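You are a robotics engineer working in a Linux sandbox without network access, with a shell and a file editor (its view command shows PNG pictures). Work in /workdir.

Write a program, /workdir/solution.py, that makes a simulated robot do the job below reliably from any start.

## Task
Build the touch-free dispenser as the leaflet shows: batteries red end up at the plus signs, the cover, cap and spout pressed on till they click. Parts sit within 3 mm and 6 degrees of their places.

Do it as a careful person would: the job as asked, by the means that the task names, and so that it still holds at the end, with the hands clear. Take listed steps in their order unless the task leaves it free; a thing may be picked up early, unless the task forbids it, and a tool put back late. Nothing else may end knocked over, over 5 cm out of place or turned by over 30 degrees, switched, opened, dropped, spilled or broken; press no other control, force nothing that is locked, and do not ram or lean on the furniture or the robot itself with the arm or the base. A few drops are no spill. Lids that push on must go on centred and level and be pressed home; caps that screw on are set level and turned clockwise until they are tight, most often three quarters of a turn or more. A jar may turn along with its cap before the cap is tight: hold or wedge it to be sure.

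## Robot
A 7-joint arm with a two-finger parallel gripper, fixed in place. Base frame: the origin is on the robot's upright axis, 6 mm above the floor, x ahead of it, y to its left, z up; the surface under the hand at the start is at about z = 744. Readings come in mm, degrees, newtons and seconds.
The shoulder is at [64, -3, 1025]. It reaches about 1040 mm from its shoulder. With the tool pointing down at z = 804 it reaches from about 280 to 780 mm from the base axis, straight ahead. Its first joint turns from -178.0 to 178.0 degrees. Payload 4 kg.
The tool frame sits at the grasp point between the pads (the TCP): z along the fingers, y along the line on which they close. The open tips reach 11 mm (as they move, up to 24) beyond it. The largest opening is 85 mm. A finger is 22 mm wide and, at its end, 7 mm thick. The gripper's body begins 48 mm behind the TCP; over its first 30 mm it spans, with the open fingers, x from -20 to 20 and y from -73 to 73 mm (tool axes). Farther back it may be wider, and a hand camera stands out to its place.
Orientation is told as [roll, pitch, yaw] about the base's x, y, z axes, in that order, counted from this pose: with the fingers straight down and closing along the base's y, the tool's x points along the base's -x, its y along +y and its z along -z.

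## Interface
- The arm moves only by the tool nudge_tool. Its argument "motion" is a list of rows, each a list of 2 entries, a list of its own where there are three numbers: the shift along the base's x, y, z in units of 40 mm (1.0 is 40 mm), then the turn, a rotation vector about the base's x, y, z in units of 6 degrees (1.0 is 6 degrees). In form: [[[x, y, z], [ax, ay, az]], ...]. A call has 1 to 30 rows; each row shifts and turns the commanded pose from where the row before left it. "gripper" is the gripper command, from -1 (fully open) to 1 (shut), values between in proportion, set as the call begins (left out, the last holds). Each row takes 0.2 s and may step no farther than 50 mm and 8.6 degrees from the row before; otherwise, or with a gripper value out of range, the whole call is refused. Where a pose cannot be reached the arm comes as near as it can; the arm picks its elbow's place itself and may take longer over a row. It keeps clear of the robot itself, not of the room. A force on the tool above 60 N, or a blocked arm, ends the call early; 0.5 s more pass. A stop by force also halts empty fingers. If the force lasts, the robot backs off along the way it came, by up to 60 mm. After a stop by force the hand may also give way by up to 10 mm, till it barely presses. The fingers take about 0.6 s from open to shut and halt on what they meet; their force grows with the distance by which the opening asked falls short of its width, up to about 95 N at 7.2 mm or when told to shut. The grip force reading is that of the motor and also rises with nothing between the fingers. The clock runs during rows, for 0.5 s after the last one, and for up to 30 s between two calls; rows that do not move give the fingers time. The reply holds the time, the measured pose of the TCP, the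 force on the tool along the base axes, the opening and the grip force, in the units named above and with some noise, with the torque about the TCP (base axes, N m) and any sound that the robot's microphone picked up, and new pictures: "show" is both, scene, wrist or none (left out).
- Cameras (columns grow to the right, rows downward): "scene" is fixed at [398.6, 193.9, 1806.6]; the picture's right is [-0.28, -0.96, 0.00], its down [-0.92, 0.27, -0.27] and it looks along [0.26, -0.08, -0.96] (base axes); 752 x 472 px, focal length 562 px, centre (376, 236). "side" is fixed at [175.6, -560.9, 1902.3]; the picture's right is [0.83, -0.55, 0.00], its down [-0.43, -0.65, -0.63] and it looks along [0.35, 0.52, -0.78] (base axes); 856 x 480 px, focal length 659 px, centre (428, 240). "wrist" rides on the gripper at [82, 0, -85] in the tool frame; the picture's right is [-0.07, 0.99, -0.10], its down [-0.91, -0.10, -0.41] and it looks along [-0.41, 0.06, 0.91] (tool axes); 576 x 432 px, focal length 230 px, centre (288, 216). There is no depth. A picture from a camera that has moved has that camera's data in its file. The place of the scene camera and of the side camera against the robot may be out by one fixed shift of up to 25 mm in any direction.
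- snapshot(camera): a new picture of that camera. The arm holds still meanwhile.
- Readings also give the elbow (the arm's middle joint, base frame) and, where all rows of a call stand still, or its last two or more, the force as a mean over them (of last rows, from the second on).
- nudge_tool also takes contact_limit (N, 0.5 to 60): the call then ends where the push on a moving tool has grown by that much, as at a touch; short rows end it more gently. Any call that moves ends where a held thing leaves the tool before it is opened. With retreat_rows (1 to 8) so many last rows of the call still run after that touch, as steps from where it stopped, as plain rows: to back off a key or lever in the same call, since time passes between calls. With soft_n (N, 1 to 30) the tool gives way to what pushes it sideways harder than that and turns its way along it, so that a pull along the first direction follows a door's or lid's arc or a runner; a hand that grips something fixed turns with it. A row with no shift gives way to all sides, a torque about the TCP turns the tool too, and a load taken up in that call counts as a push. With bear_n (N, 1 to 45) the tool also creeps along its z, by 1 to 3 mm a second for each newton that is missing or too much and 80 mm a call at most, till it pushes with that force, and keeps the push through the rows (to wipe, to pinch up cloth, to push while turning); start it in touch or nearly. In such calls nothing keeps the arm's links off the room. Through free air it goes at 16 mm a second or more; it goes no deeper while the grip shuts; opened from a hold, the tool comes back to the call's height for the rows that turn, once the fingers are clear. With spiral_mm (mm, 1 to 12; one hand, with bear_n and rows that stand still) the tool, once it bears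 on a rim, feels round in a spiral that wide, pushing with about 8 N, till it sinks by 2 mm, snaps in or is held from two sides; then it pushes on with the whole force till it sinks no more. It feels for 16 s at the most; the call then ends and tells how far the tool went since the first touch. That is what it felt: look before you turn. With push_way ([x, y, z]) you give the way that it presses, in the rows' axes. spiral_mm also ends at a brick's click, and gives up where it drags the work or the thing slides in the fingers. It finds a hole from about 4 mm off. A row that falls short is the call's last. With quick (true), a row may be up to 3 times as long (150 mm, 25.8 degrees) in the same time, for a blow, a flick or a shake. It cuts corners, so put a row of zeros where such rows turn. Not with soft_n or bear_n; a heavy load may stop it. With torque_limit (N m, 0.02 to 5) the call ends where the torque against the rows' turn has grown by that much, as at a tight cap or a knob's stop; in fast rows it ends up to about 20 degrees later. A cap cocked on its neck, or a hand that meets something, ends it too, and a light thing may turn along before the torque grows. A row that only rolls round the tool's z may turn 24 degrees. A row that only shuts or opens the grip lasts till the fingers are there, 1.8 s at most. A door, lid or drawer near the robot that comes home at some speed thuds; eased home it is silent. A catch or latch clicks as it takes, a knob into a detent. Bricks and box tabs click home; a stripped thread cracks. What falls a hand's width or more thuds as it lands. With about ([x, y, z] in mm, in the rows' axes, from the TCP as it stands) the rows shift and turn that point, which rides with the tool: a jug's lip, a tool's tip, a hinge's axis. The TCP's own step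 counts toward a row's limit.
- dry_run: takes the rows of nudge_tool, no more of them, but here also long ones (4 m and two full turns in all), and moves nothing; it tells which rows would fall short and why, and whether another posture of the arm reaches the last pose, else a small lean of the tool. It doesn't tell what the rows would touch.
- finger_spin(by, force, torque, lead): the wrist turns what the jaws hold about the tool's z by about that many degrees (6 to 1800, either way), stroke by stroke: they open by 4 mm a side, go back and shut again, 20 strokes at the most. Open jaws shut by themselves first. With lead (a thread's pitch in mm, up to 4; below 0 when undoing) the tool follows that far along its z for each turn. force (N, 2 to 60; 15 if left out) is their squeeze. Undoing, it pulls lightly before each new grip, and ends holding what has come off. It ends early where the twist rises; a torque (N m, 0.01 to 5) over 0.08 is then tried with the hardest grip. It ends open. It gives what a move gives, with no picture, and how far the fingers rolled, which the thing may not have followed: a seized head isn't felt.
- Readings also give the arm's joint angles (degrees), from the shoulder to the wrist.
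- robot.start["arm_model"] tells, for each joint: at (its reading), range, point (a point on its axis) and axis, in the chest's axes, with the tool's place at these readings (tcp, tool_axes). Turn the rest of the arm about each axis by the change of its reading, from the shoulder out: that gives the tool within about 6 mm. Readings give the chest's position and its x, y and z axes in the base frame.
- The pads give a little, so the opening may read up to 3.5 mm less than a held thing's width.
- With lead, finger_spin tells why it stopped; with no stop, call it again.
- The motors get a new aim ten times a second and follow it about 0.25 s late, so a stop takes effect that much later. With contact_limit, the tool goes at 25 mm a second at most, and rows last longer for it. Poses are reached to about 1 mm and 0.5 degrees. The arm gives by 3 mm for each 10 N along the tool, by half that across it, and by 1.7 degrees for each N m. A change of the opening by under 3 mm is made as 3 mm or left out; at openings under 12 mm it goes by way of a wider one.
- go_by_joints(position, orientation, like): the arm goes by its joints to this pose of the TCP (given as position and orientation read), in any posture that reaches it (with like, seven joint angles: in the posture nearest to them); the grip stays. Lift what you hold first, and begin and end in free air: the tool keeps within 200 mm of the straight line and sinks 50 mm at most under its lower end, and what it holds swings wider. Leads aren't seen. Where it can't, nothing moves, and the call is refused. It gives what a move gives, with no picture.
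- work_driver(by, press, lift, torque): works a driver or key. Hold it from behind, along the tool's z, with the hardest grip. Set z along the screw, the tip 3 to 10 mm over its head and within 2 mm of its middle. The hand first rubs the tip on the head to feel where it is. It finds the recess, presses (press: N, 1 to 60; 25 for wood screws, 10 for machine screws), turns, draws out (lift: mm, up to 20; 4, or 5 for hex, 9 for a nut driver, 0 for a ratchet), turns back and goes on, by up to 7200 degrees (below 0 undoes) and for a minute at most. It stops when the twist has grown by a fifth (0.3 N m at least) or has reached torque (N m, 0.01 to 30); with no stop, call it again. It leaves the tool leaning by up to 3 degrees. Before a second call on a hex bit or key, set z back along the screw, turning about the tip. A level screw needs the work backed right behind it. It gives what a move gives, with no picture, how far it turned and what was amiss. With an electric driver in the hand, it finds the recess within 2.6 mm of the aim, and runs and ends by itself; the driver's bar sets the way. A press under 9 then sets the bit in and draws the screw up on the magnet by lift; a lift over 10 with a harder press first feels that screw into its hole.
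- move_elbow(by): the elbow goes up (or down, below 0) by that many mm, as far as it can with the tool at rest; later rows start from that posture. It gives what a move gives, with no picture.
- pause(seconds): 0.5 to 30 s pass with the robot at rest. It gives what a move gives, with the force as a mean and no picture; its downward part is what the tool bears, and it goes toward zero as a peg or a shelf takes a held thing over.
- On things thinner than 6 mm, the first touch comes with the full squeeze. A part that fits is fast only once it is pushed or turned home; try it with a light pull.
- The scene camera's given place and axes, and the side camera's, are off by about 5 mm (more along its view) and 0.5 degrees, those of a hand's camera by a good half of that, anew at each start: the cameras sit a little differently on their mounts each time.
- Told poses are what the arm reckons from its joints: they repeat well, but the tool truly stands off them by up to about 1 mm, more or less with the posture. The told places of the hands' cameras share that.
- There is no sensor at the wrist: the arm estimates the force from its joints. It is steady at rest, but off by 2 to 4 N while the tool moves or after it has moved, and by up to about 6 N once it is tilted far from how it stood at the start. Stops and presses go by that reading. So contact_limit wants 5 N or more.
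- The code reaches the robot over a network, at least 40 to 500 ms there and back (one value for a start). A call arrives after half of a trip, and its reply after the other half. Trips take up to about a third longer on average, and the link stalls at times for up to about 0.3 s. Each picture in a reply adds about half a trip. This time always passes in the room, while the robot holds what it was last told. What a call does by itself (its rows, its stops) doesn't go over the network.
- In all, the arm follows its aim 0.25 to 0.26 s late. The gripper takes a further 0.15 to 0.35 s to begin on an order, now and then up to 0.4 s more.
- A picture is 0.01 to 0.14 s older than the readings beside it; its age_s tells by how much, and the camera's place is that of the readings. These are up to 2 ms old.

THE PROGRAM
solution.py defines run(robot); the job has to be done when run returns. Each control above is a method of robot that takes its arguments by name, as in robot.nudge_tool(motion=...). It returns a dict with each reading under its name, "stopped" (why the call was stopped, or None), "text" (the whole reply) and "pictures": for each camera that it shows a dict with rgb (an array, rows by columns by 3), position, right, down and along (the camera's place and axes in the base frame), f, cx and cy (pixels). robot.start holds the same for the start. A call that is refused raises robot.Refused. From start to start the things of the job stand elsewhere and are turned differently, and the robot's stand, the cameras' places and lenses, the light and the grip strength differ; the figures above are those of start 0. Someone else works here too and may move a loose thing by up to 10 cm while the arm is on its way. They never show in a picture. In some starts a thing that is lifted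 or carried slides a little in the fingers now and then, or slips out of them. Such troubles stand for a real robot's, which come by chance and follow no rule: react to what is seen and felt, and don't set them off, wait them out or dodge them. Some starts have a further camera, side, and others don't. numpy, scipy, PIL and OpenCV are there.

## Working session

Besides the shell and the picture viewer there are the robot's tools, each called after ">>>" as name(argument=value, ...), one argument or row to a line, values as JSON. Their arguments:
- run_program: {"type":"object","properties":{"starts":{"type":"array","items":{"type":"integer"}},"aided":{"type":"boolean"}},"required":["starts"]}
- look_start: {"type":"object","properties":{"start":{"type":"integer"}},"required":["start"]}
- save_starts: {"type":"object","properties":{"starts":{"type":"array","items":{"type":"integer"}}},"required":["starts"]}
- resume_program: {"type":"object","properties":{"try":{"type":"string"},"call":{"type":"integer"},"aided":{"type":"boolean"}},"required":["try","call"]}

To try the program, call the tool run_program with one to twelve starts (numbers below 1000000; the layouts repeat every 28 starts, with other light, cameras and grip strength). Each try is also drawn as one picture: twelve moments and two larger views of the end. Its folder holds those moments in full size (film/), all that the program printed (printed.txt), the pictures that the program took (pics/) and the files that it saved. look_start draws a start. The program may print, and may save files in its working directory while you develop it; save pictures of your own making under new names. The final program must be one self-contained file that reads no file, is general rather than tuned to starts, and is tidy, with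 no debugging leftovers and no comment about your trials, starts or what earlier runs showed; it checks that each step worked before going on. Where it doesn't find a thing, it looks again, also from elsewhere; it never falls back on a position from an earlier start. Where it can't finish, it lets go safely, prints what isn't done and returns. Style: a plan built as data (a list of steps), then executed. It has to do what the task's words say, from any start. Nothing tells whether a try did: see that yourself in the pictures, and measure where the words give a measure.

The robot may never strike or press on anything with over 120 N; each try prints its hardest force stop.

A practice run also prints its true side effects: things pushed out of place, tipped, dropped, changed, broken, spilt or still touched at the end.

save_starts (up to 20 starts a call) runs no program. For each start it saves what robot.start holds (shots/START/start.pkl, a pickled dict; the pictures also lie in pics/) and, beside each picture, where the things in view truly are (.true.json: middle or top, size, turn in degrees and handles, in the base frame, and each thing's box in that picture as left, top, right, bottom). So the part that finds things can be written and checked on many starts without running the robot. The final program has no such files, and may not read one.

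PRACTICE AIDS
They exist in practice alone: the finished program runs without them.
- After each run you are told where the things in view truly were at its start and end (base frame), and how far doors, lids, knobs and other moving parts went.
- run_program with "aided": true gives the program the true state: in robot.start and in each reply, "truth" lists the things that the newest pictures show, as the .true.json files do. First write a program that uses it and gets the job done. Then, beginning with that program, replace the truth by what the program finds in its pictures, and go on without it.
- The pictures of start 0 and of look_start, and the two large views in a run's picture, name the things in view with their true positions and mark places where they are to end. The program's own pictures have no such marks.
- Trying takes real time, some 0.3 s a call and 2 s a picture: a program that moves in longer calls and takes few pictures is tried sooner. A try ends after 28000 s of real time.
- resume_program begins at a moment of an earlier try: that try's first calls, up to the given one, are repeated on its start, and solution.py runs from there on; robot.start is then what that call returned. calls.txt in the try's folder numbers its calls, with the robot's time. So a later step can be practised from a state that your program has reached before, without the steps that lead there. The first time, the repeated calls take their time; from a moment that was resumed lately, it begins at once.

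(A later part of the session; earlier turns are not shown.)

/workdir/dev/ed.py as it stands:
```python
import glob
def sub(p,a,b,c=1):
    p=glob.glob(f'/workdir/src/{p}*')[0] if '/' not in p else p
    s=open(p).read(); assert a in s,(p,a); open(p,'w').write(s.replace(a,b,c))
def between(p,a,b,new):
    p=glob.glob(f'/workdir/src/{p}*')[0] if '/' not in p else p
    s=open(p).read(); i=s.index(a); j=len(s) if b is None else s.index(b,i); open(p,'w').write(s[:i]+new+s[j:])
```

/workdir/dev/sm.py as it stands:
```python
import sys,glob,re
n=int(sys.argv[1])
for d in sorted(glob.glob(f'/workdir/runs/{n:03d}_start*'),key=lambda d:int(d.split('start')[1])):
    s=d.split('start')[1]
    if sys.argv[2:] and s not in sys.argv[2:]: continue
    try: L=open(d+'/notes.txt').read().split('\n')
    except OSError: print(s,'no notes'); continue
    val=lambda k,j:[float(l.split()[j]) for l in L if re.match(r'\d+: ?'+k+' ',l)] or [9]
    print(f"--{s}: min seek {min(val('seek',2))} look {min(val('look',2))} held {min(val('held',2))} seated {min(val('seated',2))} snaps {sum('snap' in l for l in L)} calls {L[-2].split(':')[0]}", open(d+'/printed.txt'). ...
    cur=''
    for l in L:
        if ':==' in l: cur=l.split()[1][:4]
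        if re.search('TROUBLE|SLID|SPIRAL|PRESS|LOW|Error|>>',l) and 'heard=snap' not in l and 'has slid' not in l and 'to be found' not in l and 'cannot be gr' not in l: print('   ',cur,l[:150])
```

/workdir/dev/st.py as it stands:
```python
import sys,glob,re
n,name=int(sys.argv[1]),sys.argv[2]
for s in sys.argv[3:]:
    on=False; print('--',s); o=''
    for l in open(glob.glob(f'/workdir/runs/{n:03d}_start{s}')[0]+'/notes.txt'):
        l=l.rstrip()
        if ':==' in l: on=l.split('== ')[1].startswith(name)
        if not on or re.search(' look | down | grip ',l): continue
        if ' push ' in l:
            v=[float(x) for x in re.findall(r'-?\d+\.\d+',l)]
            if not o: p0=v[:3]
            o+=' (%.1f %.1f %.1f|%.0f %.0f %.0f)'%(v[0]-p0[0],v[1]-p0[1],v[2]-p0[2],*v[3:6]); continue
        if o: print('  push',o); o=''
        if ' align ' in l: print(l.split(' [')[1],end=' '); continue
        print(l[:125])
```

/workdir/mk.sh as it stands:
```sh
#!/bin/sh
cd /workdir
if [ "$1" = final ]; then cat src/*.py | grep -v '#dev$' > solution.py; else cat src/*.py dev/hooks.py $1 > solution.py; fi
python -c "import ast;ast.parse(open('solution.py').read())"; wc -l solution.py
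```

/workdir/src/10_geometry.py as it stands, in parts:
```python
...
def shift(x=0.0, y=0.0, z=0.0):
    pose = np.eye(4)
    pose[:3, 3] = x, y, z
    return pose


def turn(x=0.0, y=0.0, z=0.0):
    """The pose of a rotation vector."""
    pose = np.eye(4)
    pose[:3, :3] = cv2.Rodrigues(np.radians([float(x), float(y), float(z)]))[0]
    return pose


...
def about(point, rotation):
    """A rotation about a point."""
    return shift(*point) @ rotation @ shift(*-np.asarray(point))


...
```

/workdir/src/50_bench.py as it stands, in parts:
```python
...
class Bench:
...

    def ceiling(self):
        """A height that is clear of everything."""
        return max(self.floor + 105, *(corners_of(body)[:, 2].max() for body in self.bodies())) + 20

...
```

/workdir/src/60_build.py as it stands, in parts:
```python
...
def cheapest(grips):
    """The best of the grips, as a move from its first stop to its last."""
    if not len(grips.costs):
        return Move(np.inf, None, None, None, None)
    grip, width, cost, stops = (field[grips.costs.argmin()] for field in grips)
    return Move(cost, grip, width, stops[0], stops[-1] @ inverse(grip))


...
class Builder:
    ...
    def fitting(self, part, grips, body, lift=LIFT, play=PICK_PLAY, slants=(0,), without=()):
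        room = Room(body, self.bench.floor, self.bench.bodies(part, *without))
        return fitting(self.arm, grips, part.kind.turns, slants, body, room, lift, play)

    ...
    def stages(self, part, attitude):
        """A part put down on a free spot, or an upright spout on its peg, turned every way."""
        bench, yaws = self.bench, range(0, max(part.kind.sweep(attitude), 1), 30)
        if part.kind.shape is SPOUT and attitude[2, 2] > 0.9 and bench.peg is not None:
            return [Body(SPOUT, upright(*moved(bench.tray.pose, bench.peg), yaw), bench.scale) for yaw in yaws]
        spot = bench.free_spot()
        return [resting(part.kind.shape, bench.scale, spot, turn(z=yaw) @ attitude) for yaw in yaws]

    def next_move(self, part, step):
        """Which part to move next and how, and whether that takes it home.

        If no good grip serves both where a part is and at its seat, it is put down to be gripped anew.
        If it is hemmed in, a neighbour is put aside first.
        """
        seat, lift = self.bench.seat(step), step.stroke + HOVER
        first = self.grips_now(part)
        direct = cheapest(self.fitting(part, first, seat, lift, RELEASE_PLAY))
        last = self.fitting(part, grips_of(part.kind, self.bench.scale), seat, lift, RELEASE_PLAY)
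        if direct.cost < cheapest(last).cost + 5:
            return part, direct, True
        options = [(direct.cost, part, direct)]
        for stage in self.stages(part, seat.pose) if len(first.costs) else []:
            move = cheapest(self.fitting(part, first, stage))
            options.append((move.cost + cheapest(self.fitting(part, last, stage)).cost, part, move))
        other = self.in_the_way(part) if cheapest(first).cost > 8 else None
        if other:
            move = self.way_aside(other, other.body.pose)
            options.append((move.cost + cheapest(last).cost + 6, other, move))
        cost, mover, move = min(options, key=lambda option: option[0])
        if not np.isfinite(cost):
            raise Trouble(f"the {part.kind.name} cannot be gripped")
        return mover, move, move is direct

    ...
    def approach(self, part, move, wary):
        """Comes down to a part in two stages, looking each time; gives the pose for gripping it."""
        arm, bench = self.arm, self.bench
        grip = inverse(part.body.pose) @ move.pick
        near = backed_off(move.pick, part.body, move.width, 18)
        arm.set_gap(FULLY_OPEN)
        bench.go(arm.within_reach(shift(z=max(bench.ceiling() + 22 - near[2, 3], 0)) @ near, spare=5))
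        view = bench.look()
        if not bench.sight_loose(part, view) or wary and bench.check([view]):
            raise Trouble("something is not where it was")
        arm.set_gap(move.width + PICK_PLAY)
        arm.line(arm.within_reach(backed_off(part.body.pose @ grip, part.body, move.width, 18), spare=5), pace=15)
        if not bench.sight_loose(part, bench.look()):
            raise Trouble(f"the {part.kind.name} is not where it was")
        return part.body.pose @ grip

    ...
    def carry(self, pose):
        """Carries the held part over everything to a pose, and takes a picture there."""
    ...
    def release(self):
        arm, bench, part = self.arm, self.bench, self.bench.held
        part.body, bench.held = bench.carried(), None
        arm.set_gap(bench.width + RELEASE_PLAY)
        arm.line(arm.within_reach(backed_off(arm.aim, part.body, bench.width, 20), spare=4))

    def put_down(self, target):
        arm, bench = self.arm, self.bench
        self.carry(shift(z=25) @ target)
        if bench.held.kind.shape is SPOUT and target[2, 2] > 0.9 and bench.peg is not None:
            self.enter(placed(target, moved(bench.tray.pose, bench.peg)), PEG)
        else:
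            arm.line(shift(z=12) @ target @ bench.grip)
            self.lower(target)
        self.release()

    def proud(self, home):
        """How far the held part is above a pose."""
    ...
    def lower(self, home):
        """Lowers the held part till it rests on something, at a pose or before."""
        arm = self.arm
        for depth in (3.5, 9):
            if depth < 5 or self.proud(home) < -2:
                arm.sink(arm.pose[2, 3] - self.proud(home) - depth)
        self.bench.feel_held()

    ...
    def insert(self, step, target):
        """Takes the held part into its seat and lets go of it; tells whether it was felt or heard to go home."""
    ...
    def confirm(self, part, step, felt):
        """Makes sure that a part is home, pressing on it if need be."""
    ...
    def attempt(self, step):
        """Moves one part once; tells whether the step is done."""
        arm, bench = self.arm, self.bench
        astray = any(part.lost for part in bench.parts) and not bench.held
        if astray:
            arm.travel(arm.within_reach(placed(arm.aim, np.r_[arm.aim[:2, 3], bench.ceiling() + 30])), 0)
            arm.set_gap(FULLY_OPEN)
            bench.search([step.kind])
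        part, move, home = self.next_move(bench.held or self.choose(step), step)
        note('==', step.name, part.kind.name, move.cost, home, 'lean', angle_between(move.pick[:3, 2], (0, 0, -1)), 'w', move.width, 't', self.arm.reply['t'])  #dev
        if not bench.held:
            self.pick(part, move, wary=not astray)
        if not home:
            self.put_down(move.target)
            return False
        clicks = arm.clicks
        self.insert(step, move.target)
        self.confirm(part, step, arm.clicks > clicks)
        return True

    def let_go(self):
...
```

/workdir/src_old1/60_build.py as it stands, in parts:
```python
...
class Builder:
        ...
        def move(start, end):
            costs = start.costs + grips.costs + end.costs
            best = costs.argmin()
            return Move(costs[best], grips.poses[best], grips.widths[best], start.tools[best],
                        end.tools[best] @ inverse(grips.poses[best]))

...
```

```bash
cd /workdir && export OMP_NUM_THREADS=1 PYTHONPATH=$PYTHONPATH:dev && grep -c spot runs/*/notes.txt | grep -v ':0'; python - <<'E'
from ed import *
sub('60','''        clicks = arm.clicks
        self.insert(step, move.target)
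        self.confirm(part, step, arm.clicks > clicks)
        return True
''','''        self.confirm(part, step, felt=self.insert(step, move.target))
        return True
''')
sub('50','''    def ceiling(self):
''','''    def takes_peg(self, shape, attitude):
        """Whether a part in this attitude is put down on the tray's peg."""
        return shape is SPOUT and attitude[2, 2] > 0.9 and self.peg is not None

    def settled(self, body):
        """A part that has been put down, once it is let go: on its peg, the spout sags towards its arm."""
        if self.takes_peg(body.shape, body.pose):
            return body._replace(pose=body.pose @ about((0, 0, PEG / 2), turn(x=5)))
        return body

    def ceiling(self):
''')
sub('60','if part.kind.shape is SPOUT and attitude[2, 2] > 0.9 and bench.peg is not None:','if bench.takes_peg(part.kind.shape, attitude):')
sub('60','''            options.append((move.cost + cheapest(self.fitting(part, last, stage)).cost, part, move))
''','''            onward = cheapest(self.fitting(part, last, self.bench.settled(stage)))
            options.append((move.cost + onward.cost, part, move))
''')
sub('60','''        arm, bench = self.arm, self.bench
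        self.carry(shift(z=25) @ target)
        if bench.held.kind.shape is SPOUT and target[2, 2] > 0.9 and bench.peg is not None:
''','''        arm, bench, part = self.arm, self.bench, self.bench.held
        self.carry(shift(z=25) @ target)
        if bench.takes_peg(part.kind.shape, target):
''')
sub('60','''            self.lower(target)
        self.release()
''','''            self.lower(target)
        self.release()
        part.body = bench.settled(part.body)
''')
E
./mk.sh
```

```text
runs/016_start1/notes.txt:6
runs/016_start13/notes.txt:1
runs/016_start15/notes.txt:2
runs/016_start8/notes.txt:4
runs/017_start11/notes.txt:2
runs/017_start2/notes.txt:2
runs/017_start23/notes.txt:1
runs/017_start8/notes.txt:2
runs/018_start11/notes.txt:1
runs/018_start16/notes.txt:3
runs/018_start23/notes.txt:1
runs/018_start5/notes.txt:2
1631 solution.py
```

>>> run_program(
  starts=[3,4,6,9,10,12,14,17,18,19,20,22],
  aided=true,
)

```text
start 3: the program ran to its end; ended at 646 s after 297 calls; force stops 0; side effects: none; picture: runs/023_start3/film.png
truly, at the start (base frame, mm): dispenser base middle [156.0, -599.0, 784.0], turned -130.0 degrees; battery middle [467.0, -417.0, 784.0], turned 116.0 degrees; battery middle [429.0, -455.0, 784.0], turned -32.0 degrees; battery middle [405.0, -477.0, 784.0], turned -89.0 degrees; battery middle [381.0, -498.0, 784.0], turned -157.0 degrees; drip grille middle [465.0, -593.0, 768.0], turned -145.0 degrees; pump cartridge middle [419.0, -555.0, 795.0], turned -119.0 degrees; soap tank middle [541.0, -554.0, 807.0], turned 22.0 degrees; tank strainer middle [333.0, -522.0, 779.0], turned 24.0 degrees; battery cover middle [472.0, -488.0, 767.0], turned 35.0 degrees; tank cap middle [376.0, -591.0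, 773.0], turned 161.0 degrees; dispenser spout middle [433.0, -642.0, 792.0], turned -139.0 degrees; dispenser parts tray middle [450.0, -545.0, 769.0], turned -139.0 degrees; white spray button middle [595.0, -444.0, 865.0], slid to -0.0 (shut 0.0, open 5.0); spray hood middle [595.0, -444.0, 862.0], turned -16.0 degrees; spray top middle [595.0, -444.0, 809.0], turned -16.0 degrees
truly, at the end (base frame, mm): dispenser base middle [156.0, -600.0, 784.0], turned -130.0 degrees; battery middle [203.0, -673.0, 797.0], turned -4.0 degrees; battery middle [225.0, -647.0, 797.0], turned -162.0 degrees; battery middle [236.0, -634.0, 797.0], turned -100.0 degrees; battery middle [214.0, -659.0, 797.0], turned -137.0 degrees; drip grille middle [105.0, -557.0, 770.0], turned -130.0 degrees; pump cartridge middle [147.0, -592.0, 812.0], turned -130.0 degrees; soap tank middle [184.0, -624.0, 836.0], turned 50.0 degrees; tank strainer middle [184.0, -624.0, 873.0], turned -6.0 degrees; battery cover middle [220.0, -653.0, 819.0], turned -130.0 degrees; tank cap middle [184.0, -624.0, 883.0], turned 31.0 degrees; dispenser spout middle [127.0, -575.0, 868.0], turned -130.0 degrees; dispenser parts tray middle [450.0, -545.0, 769.0], turned -139.0 degrees; white spray button middle [595.0, -444.0, 865.0], slid to -0.0 (shut 0.0, open 5.0); spray hood middle [595.0, -444.0, 862.0], turned -16.0 degrees; spray top middle [595.0, -444.0, 809.0], turned -16.0 degrees
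truly, parts that move: white spray button slides from 0 (shut) to 5 (open) mm: -0 at the start, -0 to -0 on the way, -0 at the end; blue spray button slides from 0 (shut) to 5 (open) mm: -0 at the start, -0 to -0 on the way, -0 at the end
cover: the cover is not where it was
The dispenser is built.

start 4: the program ran to its end; ended at 1050 s after 447 calls; force stops 0; side effects: none; picture: runs/023_start4/film.png
truly, at the start (base frame, mm): dispenser base middle [625.0, -252.0, 776.0], turned -78.0 degrees; battery middle [657.0, 44.0, 776.0], turned -16.0 degrees; battery middle [659.0, 11.0, 776.0], turned 90.0 degrees; battery middle [661.0, -22.0, 776.0], turned -155.0 degrees; battery middle [664.0, -55.0, 776.0], turned -129.0 degrees; drip grille middle [815.0, -37.0, 760.0], turned -61.0 degrees; pump cartridge middle [704.0, -45.0, 787.0], turned -111.0 degrees; soap tank middle [792.0, 35.0, 799.0], turned 124.0 degrees; tank strainer middle [651.0, -115.0, 771.0], turned -2.0 degrees; battery cover middle [732.0, 22.0, 759.0], turned -58.0 degrees; tank cap middle [715.0, -110.0, 764.0], turned 27.0 degrees; dispenser spout middle [812.0, -100.0, 784.0], turned -86.0 degrees; white spray button middle [727.0, 155.0, 857.0], slid to -0.0 (shut 0.0, open 5.0); spray hood middle [727.0, 155.0, 853.0], turned 7.0 degrees; spray top middle [727.0, 155.0, 801.0], turned 7.0 degrees; slim spray bottle middle [727.0, 155.0, 793.0], turned 7.0 degrees
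truly, at the end (base frame, mm): dispenser base middle [625.0, -252.0, 776.0], turned -78.0 degrees; battery middle [713.0, -259.0, 790.0], turned 177.0 degrees; battery middle [706.0, -225.0, 790.0], turned 12.0 degrees; battery middle [709.0, -243.0, 790.0], turned 95.0 degrees; battery middle [703.0, -208.0, 790.0], turned 139.0 degrees; drip grille middle [559.0, -266.0, 762.0], turned 102.0 degrees; pump cartridge middle [613.0, -254.0, 804.0], turned -78.0 degrees; soap tank middle [663.0, -243.0, 829.0], turned 102.0 degrees; tank strainer middle [663.0, -243.0, 867.0], turned -6.0 degrees; battery cover middle [708.0, -234.0, 811.0], turned -78.0 degrees; tank cap middle [663.0, -243.0, 876.0], turned -33.0 degrees; dispenser spout middle [589.0, -262.0, 861.0], turned -74.0 degrees; white spray button middle [727.0, 155.0, 857.0], slid to -0.0 (shut 0.0, open 5.0); spray hood middle [727.0, 155.0, 853.0], turned 7.0 degrees; spray top middle [727.0, 155.0, 801.0], turned 7.0 degrees; dispenser parts tray middle [744.0, -28.0, 760.0], turned -86.0 degrees
truly, parts that move: white spray button slides from 0 (shut) to 5 (open) mm: -0 at the start, -0 to -0 on the way, -0 at the end; blue spray button slides from 0 (shut) to 5 (open) mm: -0 at the start, -0 to -0 on the way, -0 at the end; soap pump slides from 0 (shut) to 11 (open) mm: -0 at the start, -0 to -0 on the way, -0 at the end
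grille: the grille is not where it was
grille: the grille is not where it was
grille: the grille is not where it was
grille: the grille is not where it was
grille: the grille is not where it was
grille: the grille is not where it was
spout: the spout is not where it was
The dispenser is built.

start 6: the program ran to its end; ended at 537 s after 253 calls; force stops 0; side effects: none; picture: runs/023_start6/film.png
truly, at the start (base frame, mm): dispenser base middle [657.0, 24.0, 772.0], turned 23.0 degrees; battery middle [558.0, 390.0, 773.0], turned -58.0 degrees; battery middle [562.0, 355.0, 773.0], turned -145.0 degrees; battery middle [566.0, 320.0, 773.0], turned 2.0 degrees; battery middle [571.0, 285.0, 773.0], turned 98.0 degrees; drip grille middle [712.0, 299.0, 755.0], turned -160.0 degrees; pump cartridge middle [612.0, 272.0, 784.0], turned 61.0 degrees; soap tank middle [700.0, 384.0, 798.0], turned -45.0 degrees; tank strainer middle [554.0, 230.0, 767.0], turned 7.0 degrees; battery cover middle [611.0, 376.0, 754.0], turned 87.0 degrees; tank cap middle [631.0, 221.0, 760.0], turned 10.0 degrees; dispenser spout middle [732.0, 244.0, 782.0], turned -83.0 degrees; bottle cap middle [630.0, -284.0, 824.0], turned -36.0 degrees; jar lid middle [619.0, -161.0, 771.0], turned 47.0 degrees; medium travel bottle middle [630.0, -284.0, 785.0], turned -36.0 degrees; travel jar middle [619.0, -161.0, 758.0], turned 47.0 degrees
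truly, at the end (base frame, mm): dispenser base middle [657.0, 23.0, 772.0], turned 23.0 degrees; battery middle [647.0, 117.0, 787.0], turned -36.0 degrees; battery middle [614.0, 103.0, 787.0], turned -121.0 degrees; battery middle [630.0, 111.0, 787.0], turned 85.0 degrees; battery middle [596.0, 96.0, 787.0], turned 76.0 degrees; drip grille middle [686.0, -44.0, 757.0], turned -157.0 degrees; pump cartridge middle [662.0, 12.0, 803.0], turned 23.0 degrees; soap tank middle [640.0, 61.0, 829.0], turned -157.0 degrees; tank strainer middle [640.0, 61.0, 870.0], turned -31.0 degrees; battery cover middle [621.0, 107.0, 810.0], turned -158.0 degrees; tank cap middle [640.0, 61.0, 880.0], turned -27.0 degrees; dispenser spout middle [672.0, -14.0, 864.0], turned 22.0 degrees; dispenser parts tray middle [655.0, 318.0, 756.0], turned -83.0 degrees
truly, parts that move: white spray button slides from 0 (shut) to 5 (open) mm: -0 at the start, -0 to -0 on the way, -0 at the end; blue spray button slides from 0 (shut) to 5 (open) mm: -0 at the start, -0 to -0 on the way, -0 at the end; soap pump slides from 0 (shut) to 11 (open) mm: -0 at the start, -0 to -0 on the way, -0 at the end
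The dispenser is built.

start 9: the program ran to its end; ended at 572 s after 264 calls; force stops 0; side effects: none; picture: runs/023_start9/film.png
truly, at the start (base frame, mm): dispenser base middle [631.0, 199.0, 785.0], turned -65.0 degrees; battery middle [500.0, 504.0, 786.0], turned -64.0 degrees; battery middle [501.0, 469.0, 786.0], turned -35.0 degrees; battery middle [502.0, 435.0, 786.0], turned -130.0 degrees; battery middle [504.0, 400.0, 786.0], turned 126.0 degrees; drip grille middle [646.0, 408.0, 769.0], turned 40.0 degrees; pump cartridge middle [570.0, 398.0, 797.0], turned -85.0 degrees; soap tank middle [646.0, 491.0, 810.0], turned 118.0 degrees; tank strainer middle [505.0, 349.0, 780.0], turned 120.0 degrees; battery cover middle [565.0, 458.0, 767.0], turned -161.0 degrees; tank cap middle [574.0, 342.0, 774.0], turned 4.0 degrees; dispenser spout middle [658.0, 345.0, 795.0], turned -88.0 degrees
truly, at the end (base frame, mm): dispenser base middle [631.0, 201.0, 785.0], turned -64.0 degrees; battery middle [707.0, 247.0, 800.0], turned -129.0 degrees; battery middle [723.0, 216.0, 800.0], turned -99.0 degrees; battery middle [715.0, 231.0, 800.0], turned 33.0 degrees; battery middle [699.0, 264.0, 800.0], turned 166.0 degrees; drip grille middle [568.0, 169.0, 771.0], turned 116.0 degrees; pump cartridge middle [620.0, 195.0, 816.0], turned -64.0 degrees; soap tank middle [668.0, 218.0, 841.0], turned 116.0 degrees; tank strainer middle [668.0, 218.0, 881.0], turned -64.0 degrees; battery cover middle [711.0, 240.0, 823.0], turned 116.0 degrees; tank cap middle [668.0, 218.0, 891.0], turned 165.0 degrees; dispenser spout middle [596.0, 183.0, 876.0], turned -64.0 degrees; dispenser parts tray middle [590.0, 425.0, 769.0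], turned -88.0 degrees; jar lid middle [571.0, -45.0, 785.0], turned -49.0 degrees
truly, parts that move: blue spray button slides from 0 (shut) to 5 (open) mm: -0 at the start, -0 to -0 on the way, -0 at the end; white spray button slides from 0 (shut) to 5 (open) mm: -0 at the start, -0 to -0 on the way, -0 at the end
The dispenser is built.

start 10: the program ran to its end; ended at 716 s after 310 calls; force stops 0; side effects: none; picture: runs/023_start10/film.png
truly, at the start (base frame, mm): dispenser base middle [503.0, 102.0, 781.0], turned -109.0 degrees; battery middle [557.0, 389.0, 782.0], turned 33.0 degrees; battery middle [533.0, 354.0, 782.0], turned -22.0 degrees; battery middle [555.0, 318.0, 782.0], turned 43.0 degrees; battery middle [554.0, 282.0, 782.0], turned -142.0 degrees; drip grille middle [716.0, 276.0, 764.0], turned -102.0 degrees; pump cartridge middle [614.0, 293.0, 793.0], turned 34.0 degrees; soap tank middle [713.0, 384.0, 807.0], turned 8.0 degrees; tank strainer middle [541.0, 228.0, 776.0], turned -136.0 degrees; battery cover middle [628.0, 372.0, 763.0], turned 170.0 degrees; tank cap middle [605.0, 217.0, 769.0], turned 1.0 degrees; dispenser spout middle [709.0, 217.0, 791.0], turned -91.0 degrees; jar lid middle [595.0, -100.0, 780.0], turned -36.0 degrees; travel jar middle [595.0, -100.0, 767.0], turned -36.0 degrees; bottle cap middle [594.0, -227.0, 832.0], turned -108.0 degrees; medium travel bottle middle [594.0, -227.0, 794.0], turned -108.0 degrees
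truly, at the end (base frame, mm): dispenser base middle [503.0, 102.0, 781.0], turned -109.0 degrees; battery middle [593.0, 81.0, 796.0], turned 104.0 degrees; battery middle [581.0, 46.0, 796.0], turned 49.0 degrees; battery middle [586.0, 63.0, 796.0], turned 174.0 degrees; battery middle [599.0, 98.0, 796.0], turned -11.0 degrees; drip grille middle [434.0, 127.0, 766.0], turned -110.0 degrees; pump cartridge middle [491.0, 107.0, 812.0], turned -109.0 degrees; soap tank middle [542.0, 89.0, 838.0], turned 71.0 degrees; tank strainer middle [542.0, 89.0, 879.0], turned -4.0 degrees; battery cover middle [589.0, 72.0, 819.0], turned -109.0 degrees; tank cap middle [542.0, 89.0, 890.0], turned -49.0 degrees; dispenser spout middle [465.0, 116.0, 874.0], turned -110.0 degrees; dispenser parts tray middle [644.0, 303.0, 765.0], turned -91.0 degrees; jar lid middle [595.0, -100.0, 780.0], turned -36.0 degrees
truly, parts that move: white spray button slides from 0 (shut) to 5 (open) mm: -0 at the start, -0 to -0 on the way, -0 at the end; blue spray button slides from 0 (shut) to 5 (open) mm: -0 at the start, -0 to -0 on the way, -0 at the end
The dispenser is built.

start 12: the program ran to its end; ended at 642 s after 306 calls; force stops 0; side effects: none; picture: runs/023_start12/film.png
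truly, at the start (base frame, mm): dispenser base middle [639.0, 129.0, 789.0], turned -95.0 degrees; battery middle [508.0, 419.0, 789.0], turned 23.0 degrees; battery middle [513.0, 384.0, 789.0], turned 68.0 degrees; battery middle [519.0, 348.0, 789.0], turned 103.0 degrees; battery middle [524.0, 312.0, 789.0], turned 81.0 degrees; drip grille middle [674.0, 345.0, 771.0], turned 156.0 degrees; pump cartridge middle [585.0, 326.0, 801.0], turned 71.0 degrees; soap tank middle [674.0, 440.0, 815.0], turned -164.0 degrees; tank strainer middle [537.0, 244.0, 783.0], turned -175.0 degrees; battery cover middle [588.0, 409.0, 770.0], turned 158.0 degrees; tank cap middle [596.0, 271.0, 776.0], turned 118.0 degrees; dispenser spout middle [690.0, 275.0, 798.0], turned -81.0 degrees; jar lid middle [594.0, -114.0, 787.0], turned 31.0 degrees; bottle cap middle [611.0, -228.0, 839.0], turned -95.0 degrees; travel jar middle [594.0, -114.0, 774.0], turned 31.0 degrees; medium travel bottle middle [611.0, -228.0, 801.0], turned -95.0 degrees
truly, at the end (base frame, mm): dispenser base middle [639.0, 129.0, 789.0], turned -95.0 degrees; battery middle [732.0, 131.0, 804.0], turned 136.0 degrees; battery middle [729.0, 93.0, 804.0], turned 161.0 degrees; battery middle [734.0, 149.0, 804.0], turned 129.0 degrees; battery middle [731.0, 112.0, 804.0], turned -133.0 degrees; drip grille middle [565.0, 134.0, 773.0], turned -95.0 degrees; pump cartridge middle [626.0, 130.0, 820.0], turned -95.0 degrees; soap tank middle [681.0, 125.0, 847.0], turned -96.0 degrees; tank strainer middle [681.0, 126.0, 888.0], turned -29.0 degrees; battery cover middle [732.0, 121.0, 827.0], turned -95.0 degrees; tank cap middle [681.0, 125.0, 899.0], turned -112.0 degrees; dispenser spout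 middle [599.0, 136.0, 882.0], turned -102.0 degrees; dispenser parts tray middle [610.0, 349.0, 772.0], turned -81.0 degrees
truly, parts that move: white spray button slides from 0 (shut) to 5 (open) mm: -0 at the start, -0 to -0 on the way, -0 at the end; blue spray button slides from 0 (shut) to 5 (open) mm: -0 at the start, -0 to -0 on the way, -0 at the end
The dispenser is built.

start 14: the program ran to its end; ended at 618 s after 252 calls; force stops 0; side effects: none; picture: runs/023_start14/film.png
truly, at the start (base frame, mm): dispenser base middle [678.0, 115.0, 784.0], turned -96.0 degrees; battery middle [546.0, 450.0, 784.0], turned -28.0 degrees; battery middle [572.0, 413.0, 784.0], turned -147.0 degrees; battery middle [571.0, 378.0, 785.0], turned -105.0 degrees; battery middle [571.0, 343.0, 785.0], turned -10.0 degrees; drip grille middle [715.0, 338.0, 767.0], turned 6.0 degrees; pump cartridge middle [616.0, 330.0, 796.0], turned 89.0 degrees; soap tank middle [740.0, 425.0, 810.0], turned -121.0 degrees; tank strainer middle [550.0, 296.0, 779.0], turned -54.0 degrees; battery cover middle [637.0, 395.0, 766.0], turned -156.0 degrees; tank cap middle [644.0, 282.0, 772.0], turned -96.0 degrees; dispenser spout middle [726.0, 280.0, 793.0], turned -91.0 degrees; bottle cap middle [669.0, -185.0, 835.0], turned -81.0 degrees; jar lid middle [652.0, -78.0, 783.0], turned 58.0 degrees; travel jar middle [652.0, -78.0, 770.0], turned 58.0 degrees; medium travel bottle middle [669.0, -185.0, 797.0], turned -81.0 degrees
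truly, at the end (base frame, mm): dispenser base middle [678.0, 115.0, 784.0], turned -96.0 degrees; battery middle [769.0, 116.0, 799.0], turned 71.0 degrees; battery middle [766.0, 78.0, 799.0], turned -78.0 degrees; battery middle [767.0, 96.0, 799.0], turned -81.0 degrees; battery middle [772.0, 134.0, 799.0], turned 31.0 degrees; drip grille middle [606.0, 123.0, 769.0], turned 83.0 degrees; pump cartridge middle [665.0, 116.0, 815.0], turned -96.0 degrees; soap tank middle [719.0, 111.0, 841.0], turned -96.0 degrees; tank strainer middle [719.0, 111.0, 882.0], turned 1.0 degrees; battery cover middle [769.0, 106.0, 822.0], turned -96.0 degrees; tank cap middle [719.0, 111.0, 892.0], turned -42.0 degrees; dispenser spout middle [638.0, 120.0, 876.0], turned -97.0 degrees; dispenser parts tray middle [659.0, 364.0, 768.0], turned -91.0 degrees
truly, parts that move: white spray button slides from 0 (shut) to 5 (open) mm: -0 at the start, -0 to -0 on the way, -0 at the end; blue spray button slides from 0 (shut) to 5 (open) mm: -0 at the start, -0 to -0 on the way, -0 at the end
The dispenser is built.

start 17: the program ran to its end; ended at 587 s after 273 calls; force stops 0; side effects: none; picture: runs/023_start17/film.png
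truly, at the start (base frame, mm): dispenser base middle [622.0, -29.0, 786.0], turned -107.0 degrees; battery middle [649.0, 310.0, 787.0], turned -12.0 degrees; battery middle [634.0, 279.0, 787.0], turned 68.0 degrees; battery middle [620.0, 249.0, 787.0], turned 13.0 degrees; battery middle [605.0, 218.0, 787.0], turned 145.0 degrees; drip grille middle [734.0, 164.0, 770.0], turned 115.0 degrees; pump cartridge middle [657.0, 183.0, 798.0], turned 176.0 degrees; soap tank middle [788.0, 223.0, 811.0], turned 130.0 degrees; tank strainer middle [566.0, 156.0, 781.0], turned -90.0 degrees; battery cover middle [687.0, 241.0, 769.0], turned -16.0 degrees; tank cap middle [631.0, 136.0, 775.0], turned 102.0 degrees; dispenser spout middle [715.0, 101.0, 795.0], turned -115.0 degrees
truly, at the end (base frame, mm): dispenser base middle [623.0, -30.0, 786.0], turned -107.0 degrees; battery middle [699.0, -82.0, 800.0], turned 60.0 degrees; battery middle [709.0, -47.0, 800.0], turned 140.0 degrees; battery middle [714.0, -31.0, 800.0], turned 55.0 degrees; battery middle [703.0, -65.0, 800.0], turned -83.0 degrees; drip grille middle [557.0, -10.0, 772.0], turned 72.0 degrees; pump cartridge middle [611.0, -26.0, 816.0], turned -107.0 degrees; soap tank middle [661.0, -41.0, 841.0], turned 73.0 degrees; tank strainer middle [661.0, -41.0, 880.0], turned 42.0 degrees; battery cover middle [706.0, -56.0, 823.0], turned 73.0 degrees; tank cap middle [661.0, -41.0, 890.0], turned 129.0 degrees; dispenser spout middle [586.0, -19.0, 874.0], turned -107.0 degrees; dispenser parts tray middle [691.0, 202.0, 770.0], turned -115.0 degrees
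truly, parts that move: white spray button slides from 0 (shut) to 5 (open) mm: -0 at the start, -0 to -0 on the way, -0 at the end; blue spray button slides from 0 (shut) to 5 (open) mm: -0 at the start, -0 to -0 on the way, -0 at the end
The dispenser is built.

start 18: the program ran to its end; ended at 602 s after 293 calls; force stops 0; side effects: none; picture: runs/023_start18/film.png
truly, at the start (base frame, mm): dispenser base middle [613.0, 75.0, 776.0], turned -87.0 degrees; battery middle [554.0, 350.0, 776.0], turned -141.0 degrees; battery middle [583.0, 318.0, 776.0], turned 7.0 degrees; battery middle [568.0, 273.0, 776.0], turned -8.0 degrees; battery middle [597.0, 253.0, 776.0], turned -27.0 degrees; drip grille middle [736.0, 279.0, 759.0], turned -177.0 degrees; pump cartridge middle [635.0, 253.0, 787.0], turned -79.0 degrees; soap tank middle [710.0, 367.0, 800.0], turned -121.0 degrees; tank strainer middle [606.0, 197.0, 770.0], turned 114.0 degrees; battery cover middle [625.0, 324.0, 758.0], turned -57.0 degrees; tank cap middle [666.0, 205.0, 764.0], turned -134.0 degrees; dispenser spout middle [752.0, 228.0, 784.0], turned -78.0 degrees; dispenser parts tray middle [674.0, 292.0, 760.0], turned -78.0 degrees
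truly, at the end (base frame, mm): dispenser base middle [613.0, 74.0, 776.0], turned -87.0 degrees; battery middle [700.0, 51.0, 789.0], turned -77.0 degrees; battery middle [699.0, 70.0, 789.0], turned 145.0 degrees; battery middle [698.0, 104.0, 789.0], turned 96.0 degrees; drip grille middle [545.0, 70.0, 761.0], turned -87.0 degrees; pump cartridge middle [601.0, 73.0, 805.0], turned -87.0 degrees; soap tank middle [653.0, 76.0, 829.0], turned -87.0 degrees; tank strainer middle [653.0, 77.0, 867.0], turned -94.0 degrees; battery cover middle [699.0, 78.0, 811.0], turned 93.0 degrees; tank cap middle [653.0, 76.0, 877.0], turned -116.0 degrees; dispenser spout middle [576.0, 72.0, 862.0], turned -88.0 degrees; dispenser parts tray middle [674.0, 291.0, 760.0], turned -78.0 degrees; jar lid middle [605.0, -151.0, 776.0], turned -14.0 degrees
truly, parts that move: white spray button slides from 0 (shut) to 5 (open) mm: -0 at the start, -0 to -0 on the way, -0 at the end; blue spray button slides from 0 (shut) to 5 (open) mm: -0 at the start, -0 to -0 on the way, -0 at the end
The dispenser is built.

start 19: the program ran to its end; ended at 676 s after 322 calls; force stops 0; side effects: none; picture: runs/023_start19/film.png
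truly, at the start (base frame, mm): dispenser base middle [469.0, -470.0, 776.0], turned 28.0 degrees; battery middle [676.0, -185.0, 776.0], turned -22.0 degrees; battery middle [650.0, -202.0, 776.0], turned 20.0 degrees; battery middle [624.0, -220.0, 776.0], turned -126.0 degrees; battery middle [598.0, -237.0, 776.0], turned -66.0 degrees; drip grille middle [674.0, -336.0, 761.0], turned -151.0 degrees; pump cartridge middle [621.0, -269.0, 787.0], turned -137.0 degrees; soap tank middle [740.0, -326.0, 799.0], turned -70.0 degrees; tank strainer middle [558.0, -261.0, 771.0], turned -107.0 degrees; battery cover middle [695.0, -239.0, 760.0], turned -122.0 degrees; tank cap middle [582.0, -307.0, 765.0], turned 108.0 degrees; dispenser spout middle [630.0, -383.0, 784.0], turned -146.0 degrees; bottle cap middle [220.0, -697.0, 830.0], turned -85.0 degrees; jar lid middle [290.0, -612.0, 778.0], turned -93.0 degrees
truly, at the end (base frame, mm): dispenser base middle [469.0, -470.0, 776.0], turned 28.0 degrees; battery middle [423.0, -403.0, 789.0], turned 4.0 degrees; battery middle [453.0, -387.0, 789.0], turned 50.0 degrees; battery middle [437.0, -395.0, 789.0], turned 28.0 degrees; battery middle [409.0, -411.0, 789.0], turned -141.0 degrees; drip grille middle [500.0, -527.0, 763.0], turned 29.0 degrees; pump cartridge middle [475.0, -481.0, 804.0], turned 29.0 degrees; soap tank middle [452.0, -438.0, 827.0], turned 28.0 degrees; tank strainer middle [451.0, -438.0, 863.0], turned -123.0 degrees; battery cover middle [430.0, -399.0, 810.0], turned 29.0 degrees; tank cap middle [452.0, -438.0, 872.0], turned -28.0 degrees; dispenser spout middle [487.0, -503.0, 858.0], turned 28.0 degrees; dispenser parts tray middle [658.0, -292.0, 761.0], turned -146.0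 degrees
truly, parts that move: white spray button slides from 0 (shut) to 5 (open) mm: -0 at the start, -0 to -0 on the way, -0 at the end; blue spray button slides from 0 (shut) to 5 (open) mm: -0 at the start, -0 to -0 on the way, -0 at the end
The dispenser is built.

start 20: the program ran to its end; ended at 816 s after 357 calls; force stops 0; side effects: none; picture: runs/023_start20/film.png
truly, at the start (base frame, mm): dispenser base middle [636.0, -91.0, 776.0], turned 10.0 degrees; battery middle [643.0, 264.0, 776.0], turned -13.0 degrees; battery middle [645.0, 231.0, 776.0], turned 139.0 degrees; battery middle [622.0, 199.0, 776.0], turned -124.0 degrees; battery middle [623.0, 154.0, 776.0], turned 105.0 degrees; drip grille middle [787.0, 185.0, 760.0], turned -109.0 degrees; pump cartridge middle [701.0, 153.0, 788.0], turned -83.0 degrees; soap tank middle [797.0, 257.0, 800.0], turned -98.0 degrees; tank strainer middle [666.0, 100.0, 771.0], turned -1.0 degrees; battery cover middle [714.0, 219.0, 759.0], turned 12.0 degrees; tank cap middle [719.0, 104.0, 765.0], turned -123.0 degrees; dispenser spout middle [798.0, 113.0, 785.0], turned -87.0 degrees; dispenser parts tray middle [731.0, 189.0, 760.0], turned -87.0 degrees
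truly, at the end (base frame, mm): dispenser base middle [637.0, -91.0, 776.0], turned 10.0 degrees; battery middle [648.0, -2.0, 790.0], turned -2.0 degrees; battery middle [613.0, -8.0, 790.0], turned 148.0 degrees; battery middle [596.0, -11.0, 790.0], turned -159.0 degrees; battery middle [631.0, -5.0, 790.0], turned 174.0 degrees; drip grille middle [648.0, -159.0, 762.0], turned 10.0 degrees; pump cartridge middle [638.0, -103.0, 805.0], turned 10.0 degrees; soap tank middle [630.0, -53.0, 830.0], turned -170.0 degrees; tank strainer middle [631.0, -53.0, 869.0], turned -36.0 degrees; battery cover middle [618.0, -7.0, 812.0], turned 13.0 degrees; tank cap middle [630.0, -53.0, 878.0], turned 172.0 degrees; dispenser spout middle [643.0, -129.0, 863.0], turned 10.0 degrees; dispenser parts tray middle [731.0, 189.0, 760.0], turned -87.0 degrees
truly, parts that move: white spray button slides from 0 (shut) to 5 (open) mm: -0 at the start, -0 to -0 on the way, -0 at the end; blue spray button slides from 0 (shut) to 5 (open) mm: -0 at the start, -0 to -0 on the way, -0 at the end; soap pump slides from 0 (shut) to 11 (open) mm: -0 at the start, -0 to -0 on the way, -0 at the end; pump swivel turns from 0 (shut) to 360 (open) degrees: 0 at the start, 0 to 0 on the way, 0 at the end
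grille: the grille is not in the fingers
grille: the grille is not where it was
The dispenser is built.

start 22: the program ran to its end; ended at 692 s after 286 calls; force stops 0; side effects: none; picture: runs/023_start22/film.png
truly, at the start (base frame, mm): dispenser base middle [658.0, -33.0, 785.0], turned 19.0 degrees; battery middle [611.0, 321.0, 786.0], turned -47.0 degrees; battery middle [630.0, 274.0, 786.0], turned 3.0 degrees; battery middle [606.0, 262.0, 786.0], turned -52.0 degrees; battery middle [625.0, 210.0, 786.0], turned -108.0 degrees; drip grille middle [766.0, 204.0, 770.0], turned 161.0 degrees; pump cartridge middle [681.0, 217.0, 796.0], turned 169.0 degrees; soap tank middle [780.0, 277.0, 808.0], turned 108.0 degrees; tank strainer middle [609.0, 163.0, 780.0], turned -52.0 degrees; battery cover middle [676.0, 282.0, 769.0], turned -118.0 degrees; tank cap middle [676.0, 147.0, 775.0], turned 110.0 degrees; dispenser spout middle [761.0, 146.0, 794.0], turned -94.0 degrees; jar lid middle [606.0, -236.0, 787.0], turned 2.0 degrees; travel jar middle [606.0, -236.0, 774.0], turned 2.0 degrees; sponge middle [710.0, -202.0, 774.0]; bottle cap middle [601.0, -361.0, 839.0], turned -71.0 degrees
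truly, at the end (base frame, mm): dispenser base middle [658.0, -33.0, 785.0], turned 19.0 degrees; battery middle [655.0, 53.0, 799.0], turned -29.0 degrees; battery middle [623.0, 41.0, 799.0], turned 22.0 degrees; battery middle [639.0, 47.0, 799.0], turned 12.0 degrees; battery middle [608.0, 36.0, 799.0], turned -134.0 degrees; drip grille middle [681.0, -95.0, 772.0], turned 19.0 degrees; pump cartridge middle [662.0, -44.0, 813.0], turned 20.0 degrees; soap tank middle [646.0, 2.0, 837.0], turned 19.0 degrees; tank strainer middle [646.0, 2.0, 873.0], turned -80.0 degrees; battery cover middle [631.0, 44.0, 819.0], turned -161.0 degrees; tank cap middle [646.0, 2.0, 882.0], turned -111.0 degrees; dispenser spout middle [670.0, -67.0, 868.0], turned 20.0 degrees; dispenser parts tray middle [706.0, 225.0, 770.0], turned -94.0 degrees
truly, parts that move: white spray button slides from 0 (shut) to 5 (open) mm: -0 at the start, -0 to -0 on the way, -0 at the end; blue spray button slides from 0 (shut) to 5 (open) mm: -0 at the start, -0 to -0 on the way, -0 at the end
The dispenser is built.
```

```bash
cd /workdir && export OMP_NUM_THREADS=1 PYTHONPATH=$PYTHONPATH:dev && sed -i "s/print('   ',cur,l\[:150\])/print('   ',cur,re.sub(r'stopped in row.*measured one','S',l)[:110])/" dev/sm.py && sed -i "s/print(l\[:125\])/print(re.sub(r'stopped in row.*measured one','S',l)[:125])/" dev/st.py && python dev/sm.py 23; python dev/st.py 23 spout 12 4
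```

```text
--3: min seek 0.72 look 0.07 held 0.65 seated 0.77 snaps 3 calls 297 The dispenser is built.
    cove 110:TROUBLE the cover is not where it was
--4: min seek 0.76 look 0.0 held 0.47 seated 0.63 snaps 3 calls 447 The dispenser is built.
    batt 51: SLID 0.67 [0.15 0.05 3.67] [0.05 -0.19 0.00] T[0.7,1.0,-3.2] t179 13.60
    pump 145: SPIRAL 28.80 None [-2.66 1.07 7.56] [-0.64 0.31]
    gril 175:TROUBLE the grille is not where it was
    gril 193:TROUBLE the grille is not where it was
    gril 211:TROUBLE the grille is not where it was
    gril 229:TROUBLE the grille is not where it was
    gril 247:TROUBLE the grille is not where it was
    gril 265:TROUBLE the grille is not where it was
    spou 384:TROUBLE the spout is not where it was
    spou 429: PRESS 1.58 [-5.68 -2.35 3.38]
--6: min seek 0.84 look 0.77 held 0.61 seated 0.94 snaps 3 calls 253 The dispenser is built.
    stra 202: SPIRAL 0.42 S [-0.32 0.39 6.78] [-3.22 1.32]
--9: min seek 0.82 look 0.77 held 0.68 seated 0.87 snaps 3 calls 264 The dispenser is built.
    batt 58: SPIRAL -0.24 S [0.53 -0.82 5.68] [-1.54 2.85]
    pump 135: SLID 0.75 [0.11 -0.34 -3.98] [-0.01 0.02 -0.11] T[-1.0,-0.0,-0.5] y0 t1 32.40
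    stra 214: SLID 0.79 [0.13 -0.10 1.79] [-0.07 -0.00 0.02] T[-0.6,0.1,-0.7] t0 27.60
--10: min seek 0.8 look 0.71 held 0.7 seated 0.7 snaps 3 calls 310 The dispenser is built.
    pump 133: SPIRAL 27.43 None [-0.72 -0.24 6.64] [-0.50 0.51]
    cap 259: PRESS 0.46 [1.21 -0.30 0.35]
    spou 298: PRESS 2.30 [-1.22 0.30 -0.09]
--12: min seek 0.8 look 0.64 held 0.67 seated 0.55 snaps 3 calls 306 The dispenser is built.
    tank 200: SPIRAL 2.86 None [1.52 -2.14 7.72] [-0.74 0.12]
    spou 288: PRESS 1.81 [-6.08 0.94 0.50]
--14: min seek 0.79 look 0.67 held 0.4 seated 0.68 snaps 3 calls 252 The dispenser is built.
    cove 111: SLID 0.74 [-0.34 0.03 -1.66] [0.01 -0.01 -0.21] T[0.6,0.6,-0.4] y0 t3 23.90
    spou 247: SPIRAL -1.31 S [-1.64 -1.74 7.69] [-4.24 0.79]
--17: min seek 0.76 look 0.74 held 0.73 seated 0.93 snaps 3 calls 273 The dispenser is built.
--18: min seek 0.68 look 0.7 held 0.65 seated 0.81 snaps 3 calls 293 The dispenser is built.
    batt 78: SPIRAL -0.16 S [-0.03 0.16 3.24] [0.22 -0.19]
    pump 143: SPIRAL 29.32 None [0.84 0.10 6.93] [1.03 -0.09]
    pump 159: PRESS 28.79 [0.71 -0.64 28.71]
--19: min seek 0.81 look 0.73 held 0.74 seated 0.82 snaps 3 calls 322 The dispenser is built.
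    pump 141: SPIRAL 30.06 None [-0.16 -0.90 6.80] [-1.08 -0.20]
    pump 167: PRESS 14.45 [0.63 -0.71 15.33]
--20: min seek 0.62 look 0.48 held 0.63 seated 0.8 snaps 2 calls 357 The dispenser is built.
    cove 132: PRESS 0.49 [-0.21 1.05 -0.24]
    gril 217:TROUBLE the grille is not in the fingers
    gril 230:TROUBLE the grille is not where it was
--22: min seek 0.9 look 0.7 held 0.66 seated 0.82 snaps 3 calls 286 The dispenser is built.
    batt 91: SLID 0.80 [0.06 -0.10 2.14] [-0.15 -0.15 0.00] T[-0.6,-0.4,-2.3] t179 13.00
    cap 251: PRESS 0.60 [1.03 -0.06 0.84]
-- 12
253:== spout spout 0.65 True lean 8.93 w 23.48 t 539.30
263: lift [1.10 -0.60 0.50]
265: held 0.91 [0.39 0.11 -0.73] [0.11 -0.21 -0.12] T[0.0,0.7,0.8] y-0 t2 23.30
265: host 0.61 [-0.00 -0.21 -0.01]
-0.23 -0.02] 267: in 0.27 of 13.87 False [-0.40 -1.20 4.50] 2
  push  (0.0 0.0 0.0|-2 -1 9) (0.4 0.4 -0.3|-3 -1 13) (0.7 0.0 -0.4|-2 -2 16) (0.7 0.5 -0.4|-2 -1 20) (0.7 0.2 -0.6|-2 -2 24) (1.1 0.3 -1.4|-1 -2 26) (0.0 0.3 -6.4|1 -0 23)
278: seated 0.62 [1.74 1.05 1.84] [0.07 3.62 -2.09] T[-2.8,2.1,-0.7] y-3 t6
284: seated 0.69 [-2.36 1.02 -2.22] [-0.69 -5.43 -1.12] T[-2.8,2.1,-0.7] y-3 t6
288: PRESS 1.81 [-6.08 0.94 0.50]
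  push  (0.0 0.0 0.0|1 0 5) (2.1 0.4 -0.2|1 -0 9) (3.1 0.7 -0.3|-0 0 13) (3.8 0.4 -0.5|-1 1 17) (4.1 0.2 -0.6|-2 1 21) (4.8 0.4 -0.6|-2 1 25) (4.8 0.7 -0.6|-1 1 29)
296:   >> heard=snap
  push  (0.0 0.0 0.0|-2 1 31)
299: seated 0.55 [0.63 0.06 -0.03] [0.26 0.35 0.02] T[1.2,4.1,0.3] y-7 t0
305: seated 0.59 [0.75 0.10 -0.52] [-0.45 0.41 0.37] T[1.2,4.1,0.3] y-7 t0
306:cpu 78.30
-- 4
378:== spout spout 1.86 True lean 14.80 w 21.45 t 899.90
384:TROUBLE the spout is not where it was
392:seek spout 0.79 T[-0.2,0.5,0.0] y0 t4
392:== spout spout 1.65 True lean 15.54 w 21.45 t 932.30
401: lift [0.00 0.10 -1.60]
403: held 0.47 [0.07 0.06 1.38] [0.07 -0.07 0.16] T[-0.1,-2.2,-2.0] y6 t1 21.20
403: host 0.77 [0.86 0.09 -0.04]
0.19 -0.78] -0.11 0.52] -0.11 0.42] -0.21 -0.68] 409: in 2.84 of 12.67 True [-0.70 1.30 2.20] 2
  push  (0.0 0.0 0.0|-2 2 5) (0.4 0.0 -0.2|-3 1 10) (0.4 0.1 -0.3|-5 2 14) (0.0 0.0 -0.4|-5 2 18) (0.1 0.3 -0.5|-6 2 22) (0.6 0.3 -0.7|-5 2 26)
419: seated 0.68 [-2.00 -1.56 -1.61] [2.87 -6.08 1.21] T[-1.3,-2.1,-1.4] y4 t6
425: seated 0.73 [-1.61 -2.25 0.50] [2.37 -6.04 3.14] T[-1.3,-2.1,-1.4] y4 t6
429: PRESS 1.58 [-5.68 -2.35 3.38]
  push  (0.0 0.0 0.0|-3 -0 5) (1.0 -0.4 -0.6|-2 -0 9) (3.4 -0.9 -0.7|-2 1 12) (3.8 -0.8 -0.8|-3 1 16) (3.9 -0.6 -0.9|-3 2 20) (3.3 0.1 -1.0|-3 2 24) (3.8 -0.4 -1.1|-3 1 28)
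437:   >> heard=snap
  push  (0.0 0.0 0.0|-2 1 31)
440: seated 0.63 [-1.49 -1.97 1.33] [3.68 -5.29 1.42] T[1.7,-2.1,-0.4] y4 t0
446: seated 0.64 [0.50 -1.45 -0.64] [2.41 -0.36 1.50] T[1.7,-2.1,-0.4] y4 t0
447:cpu 149.51
```

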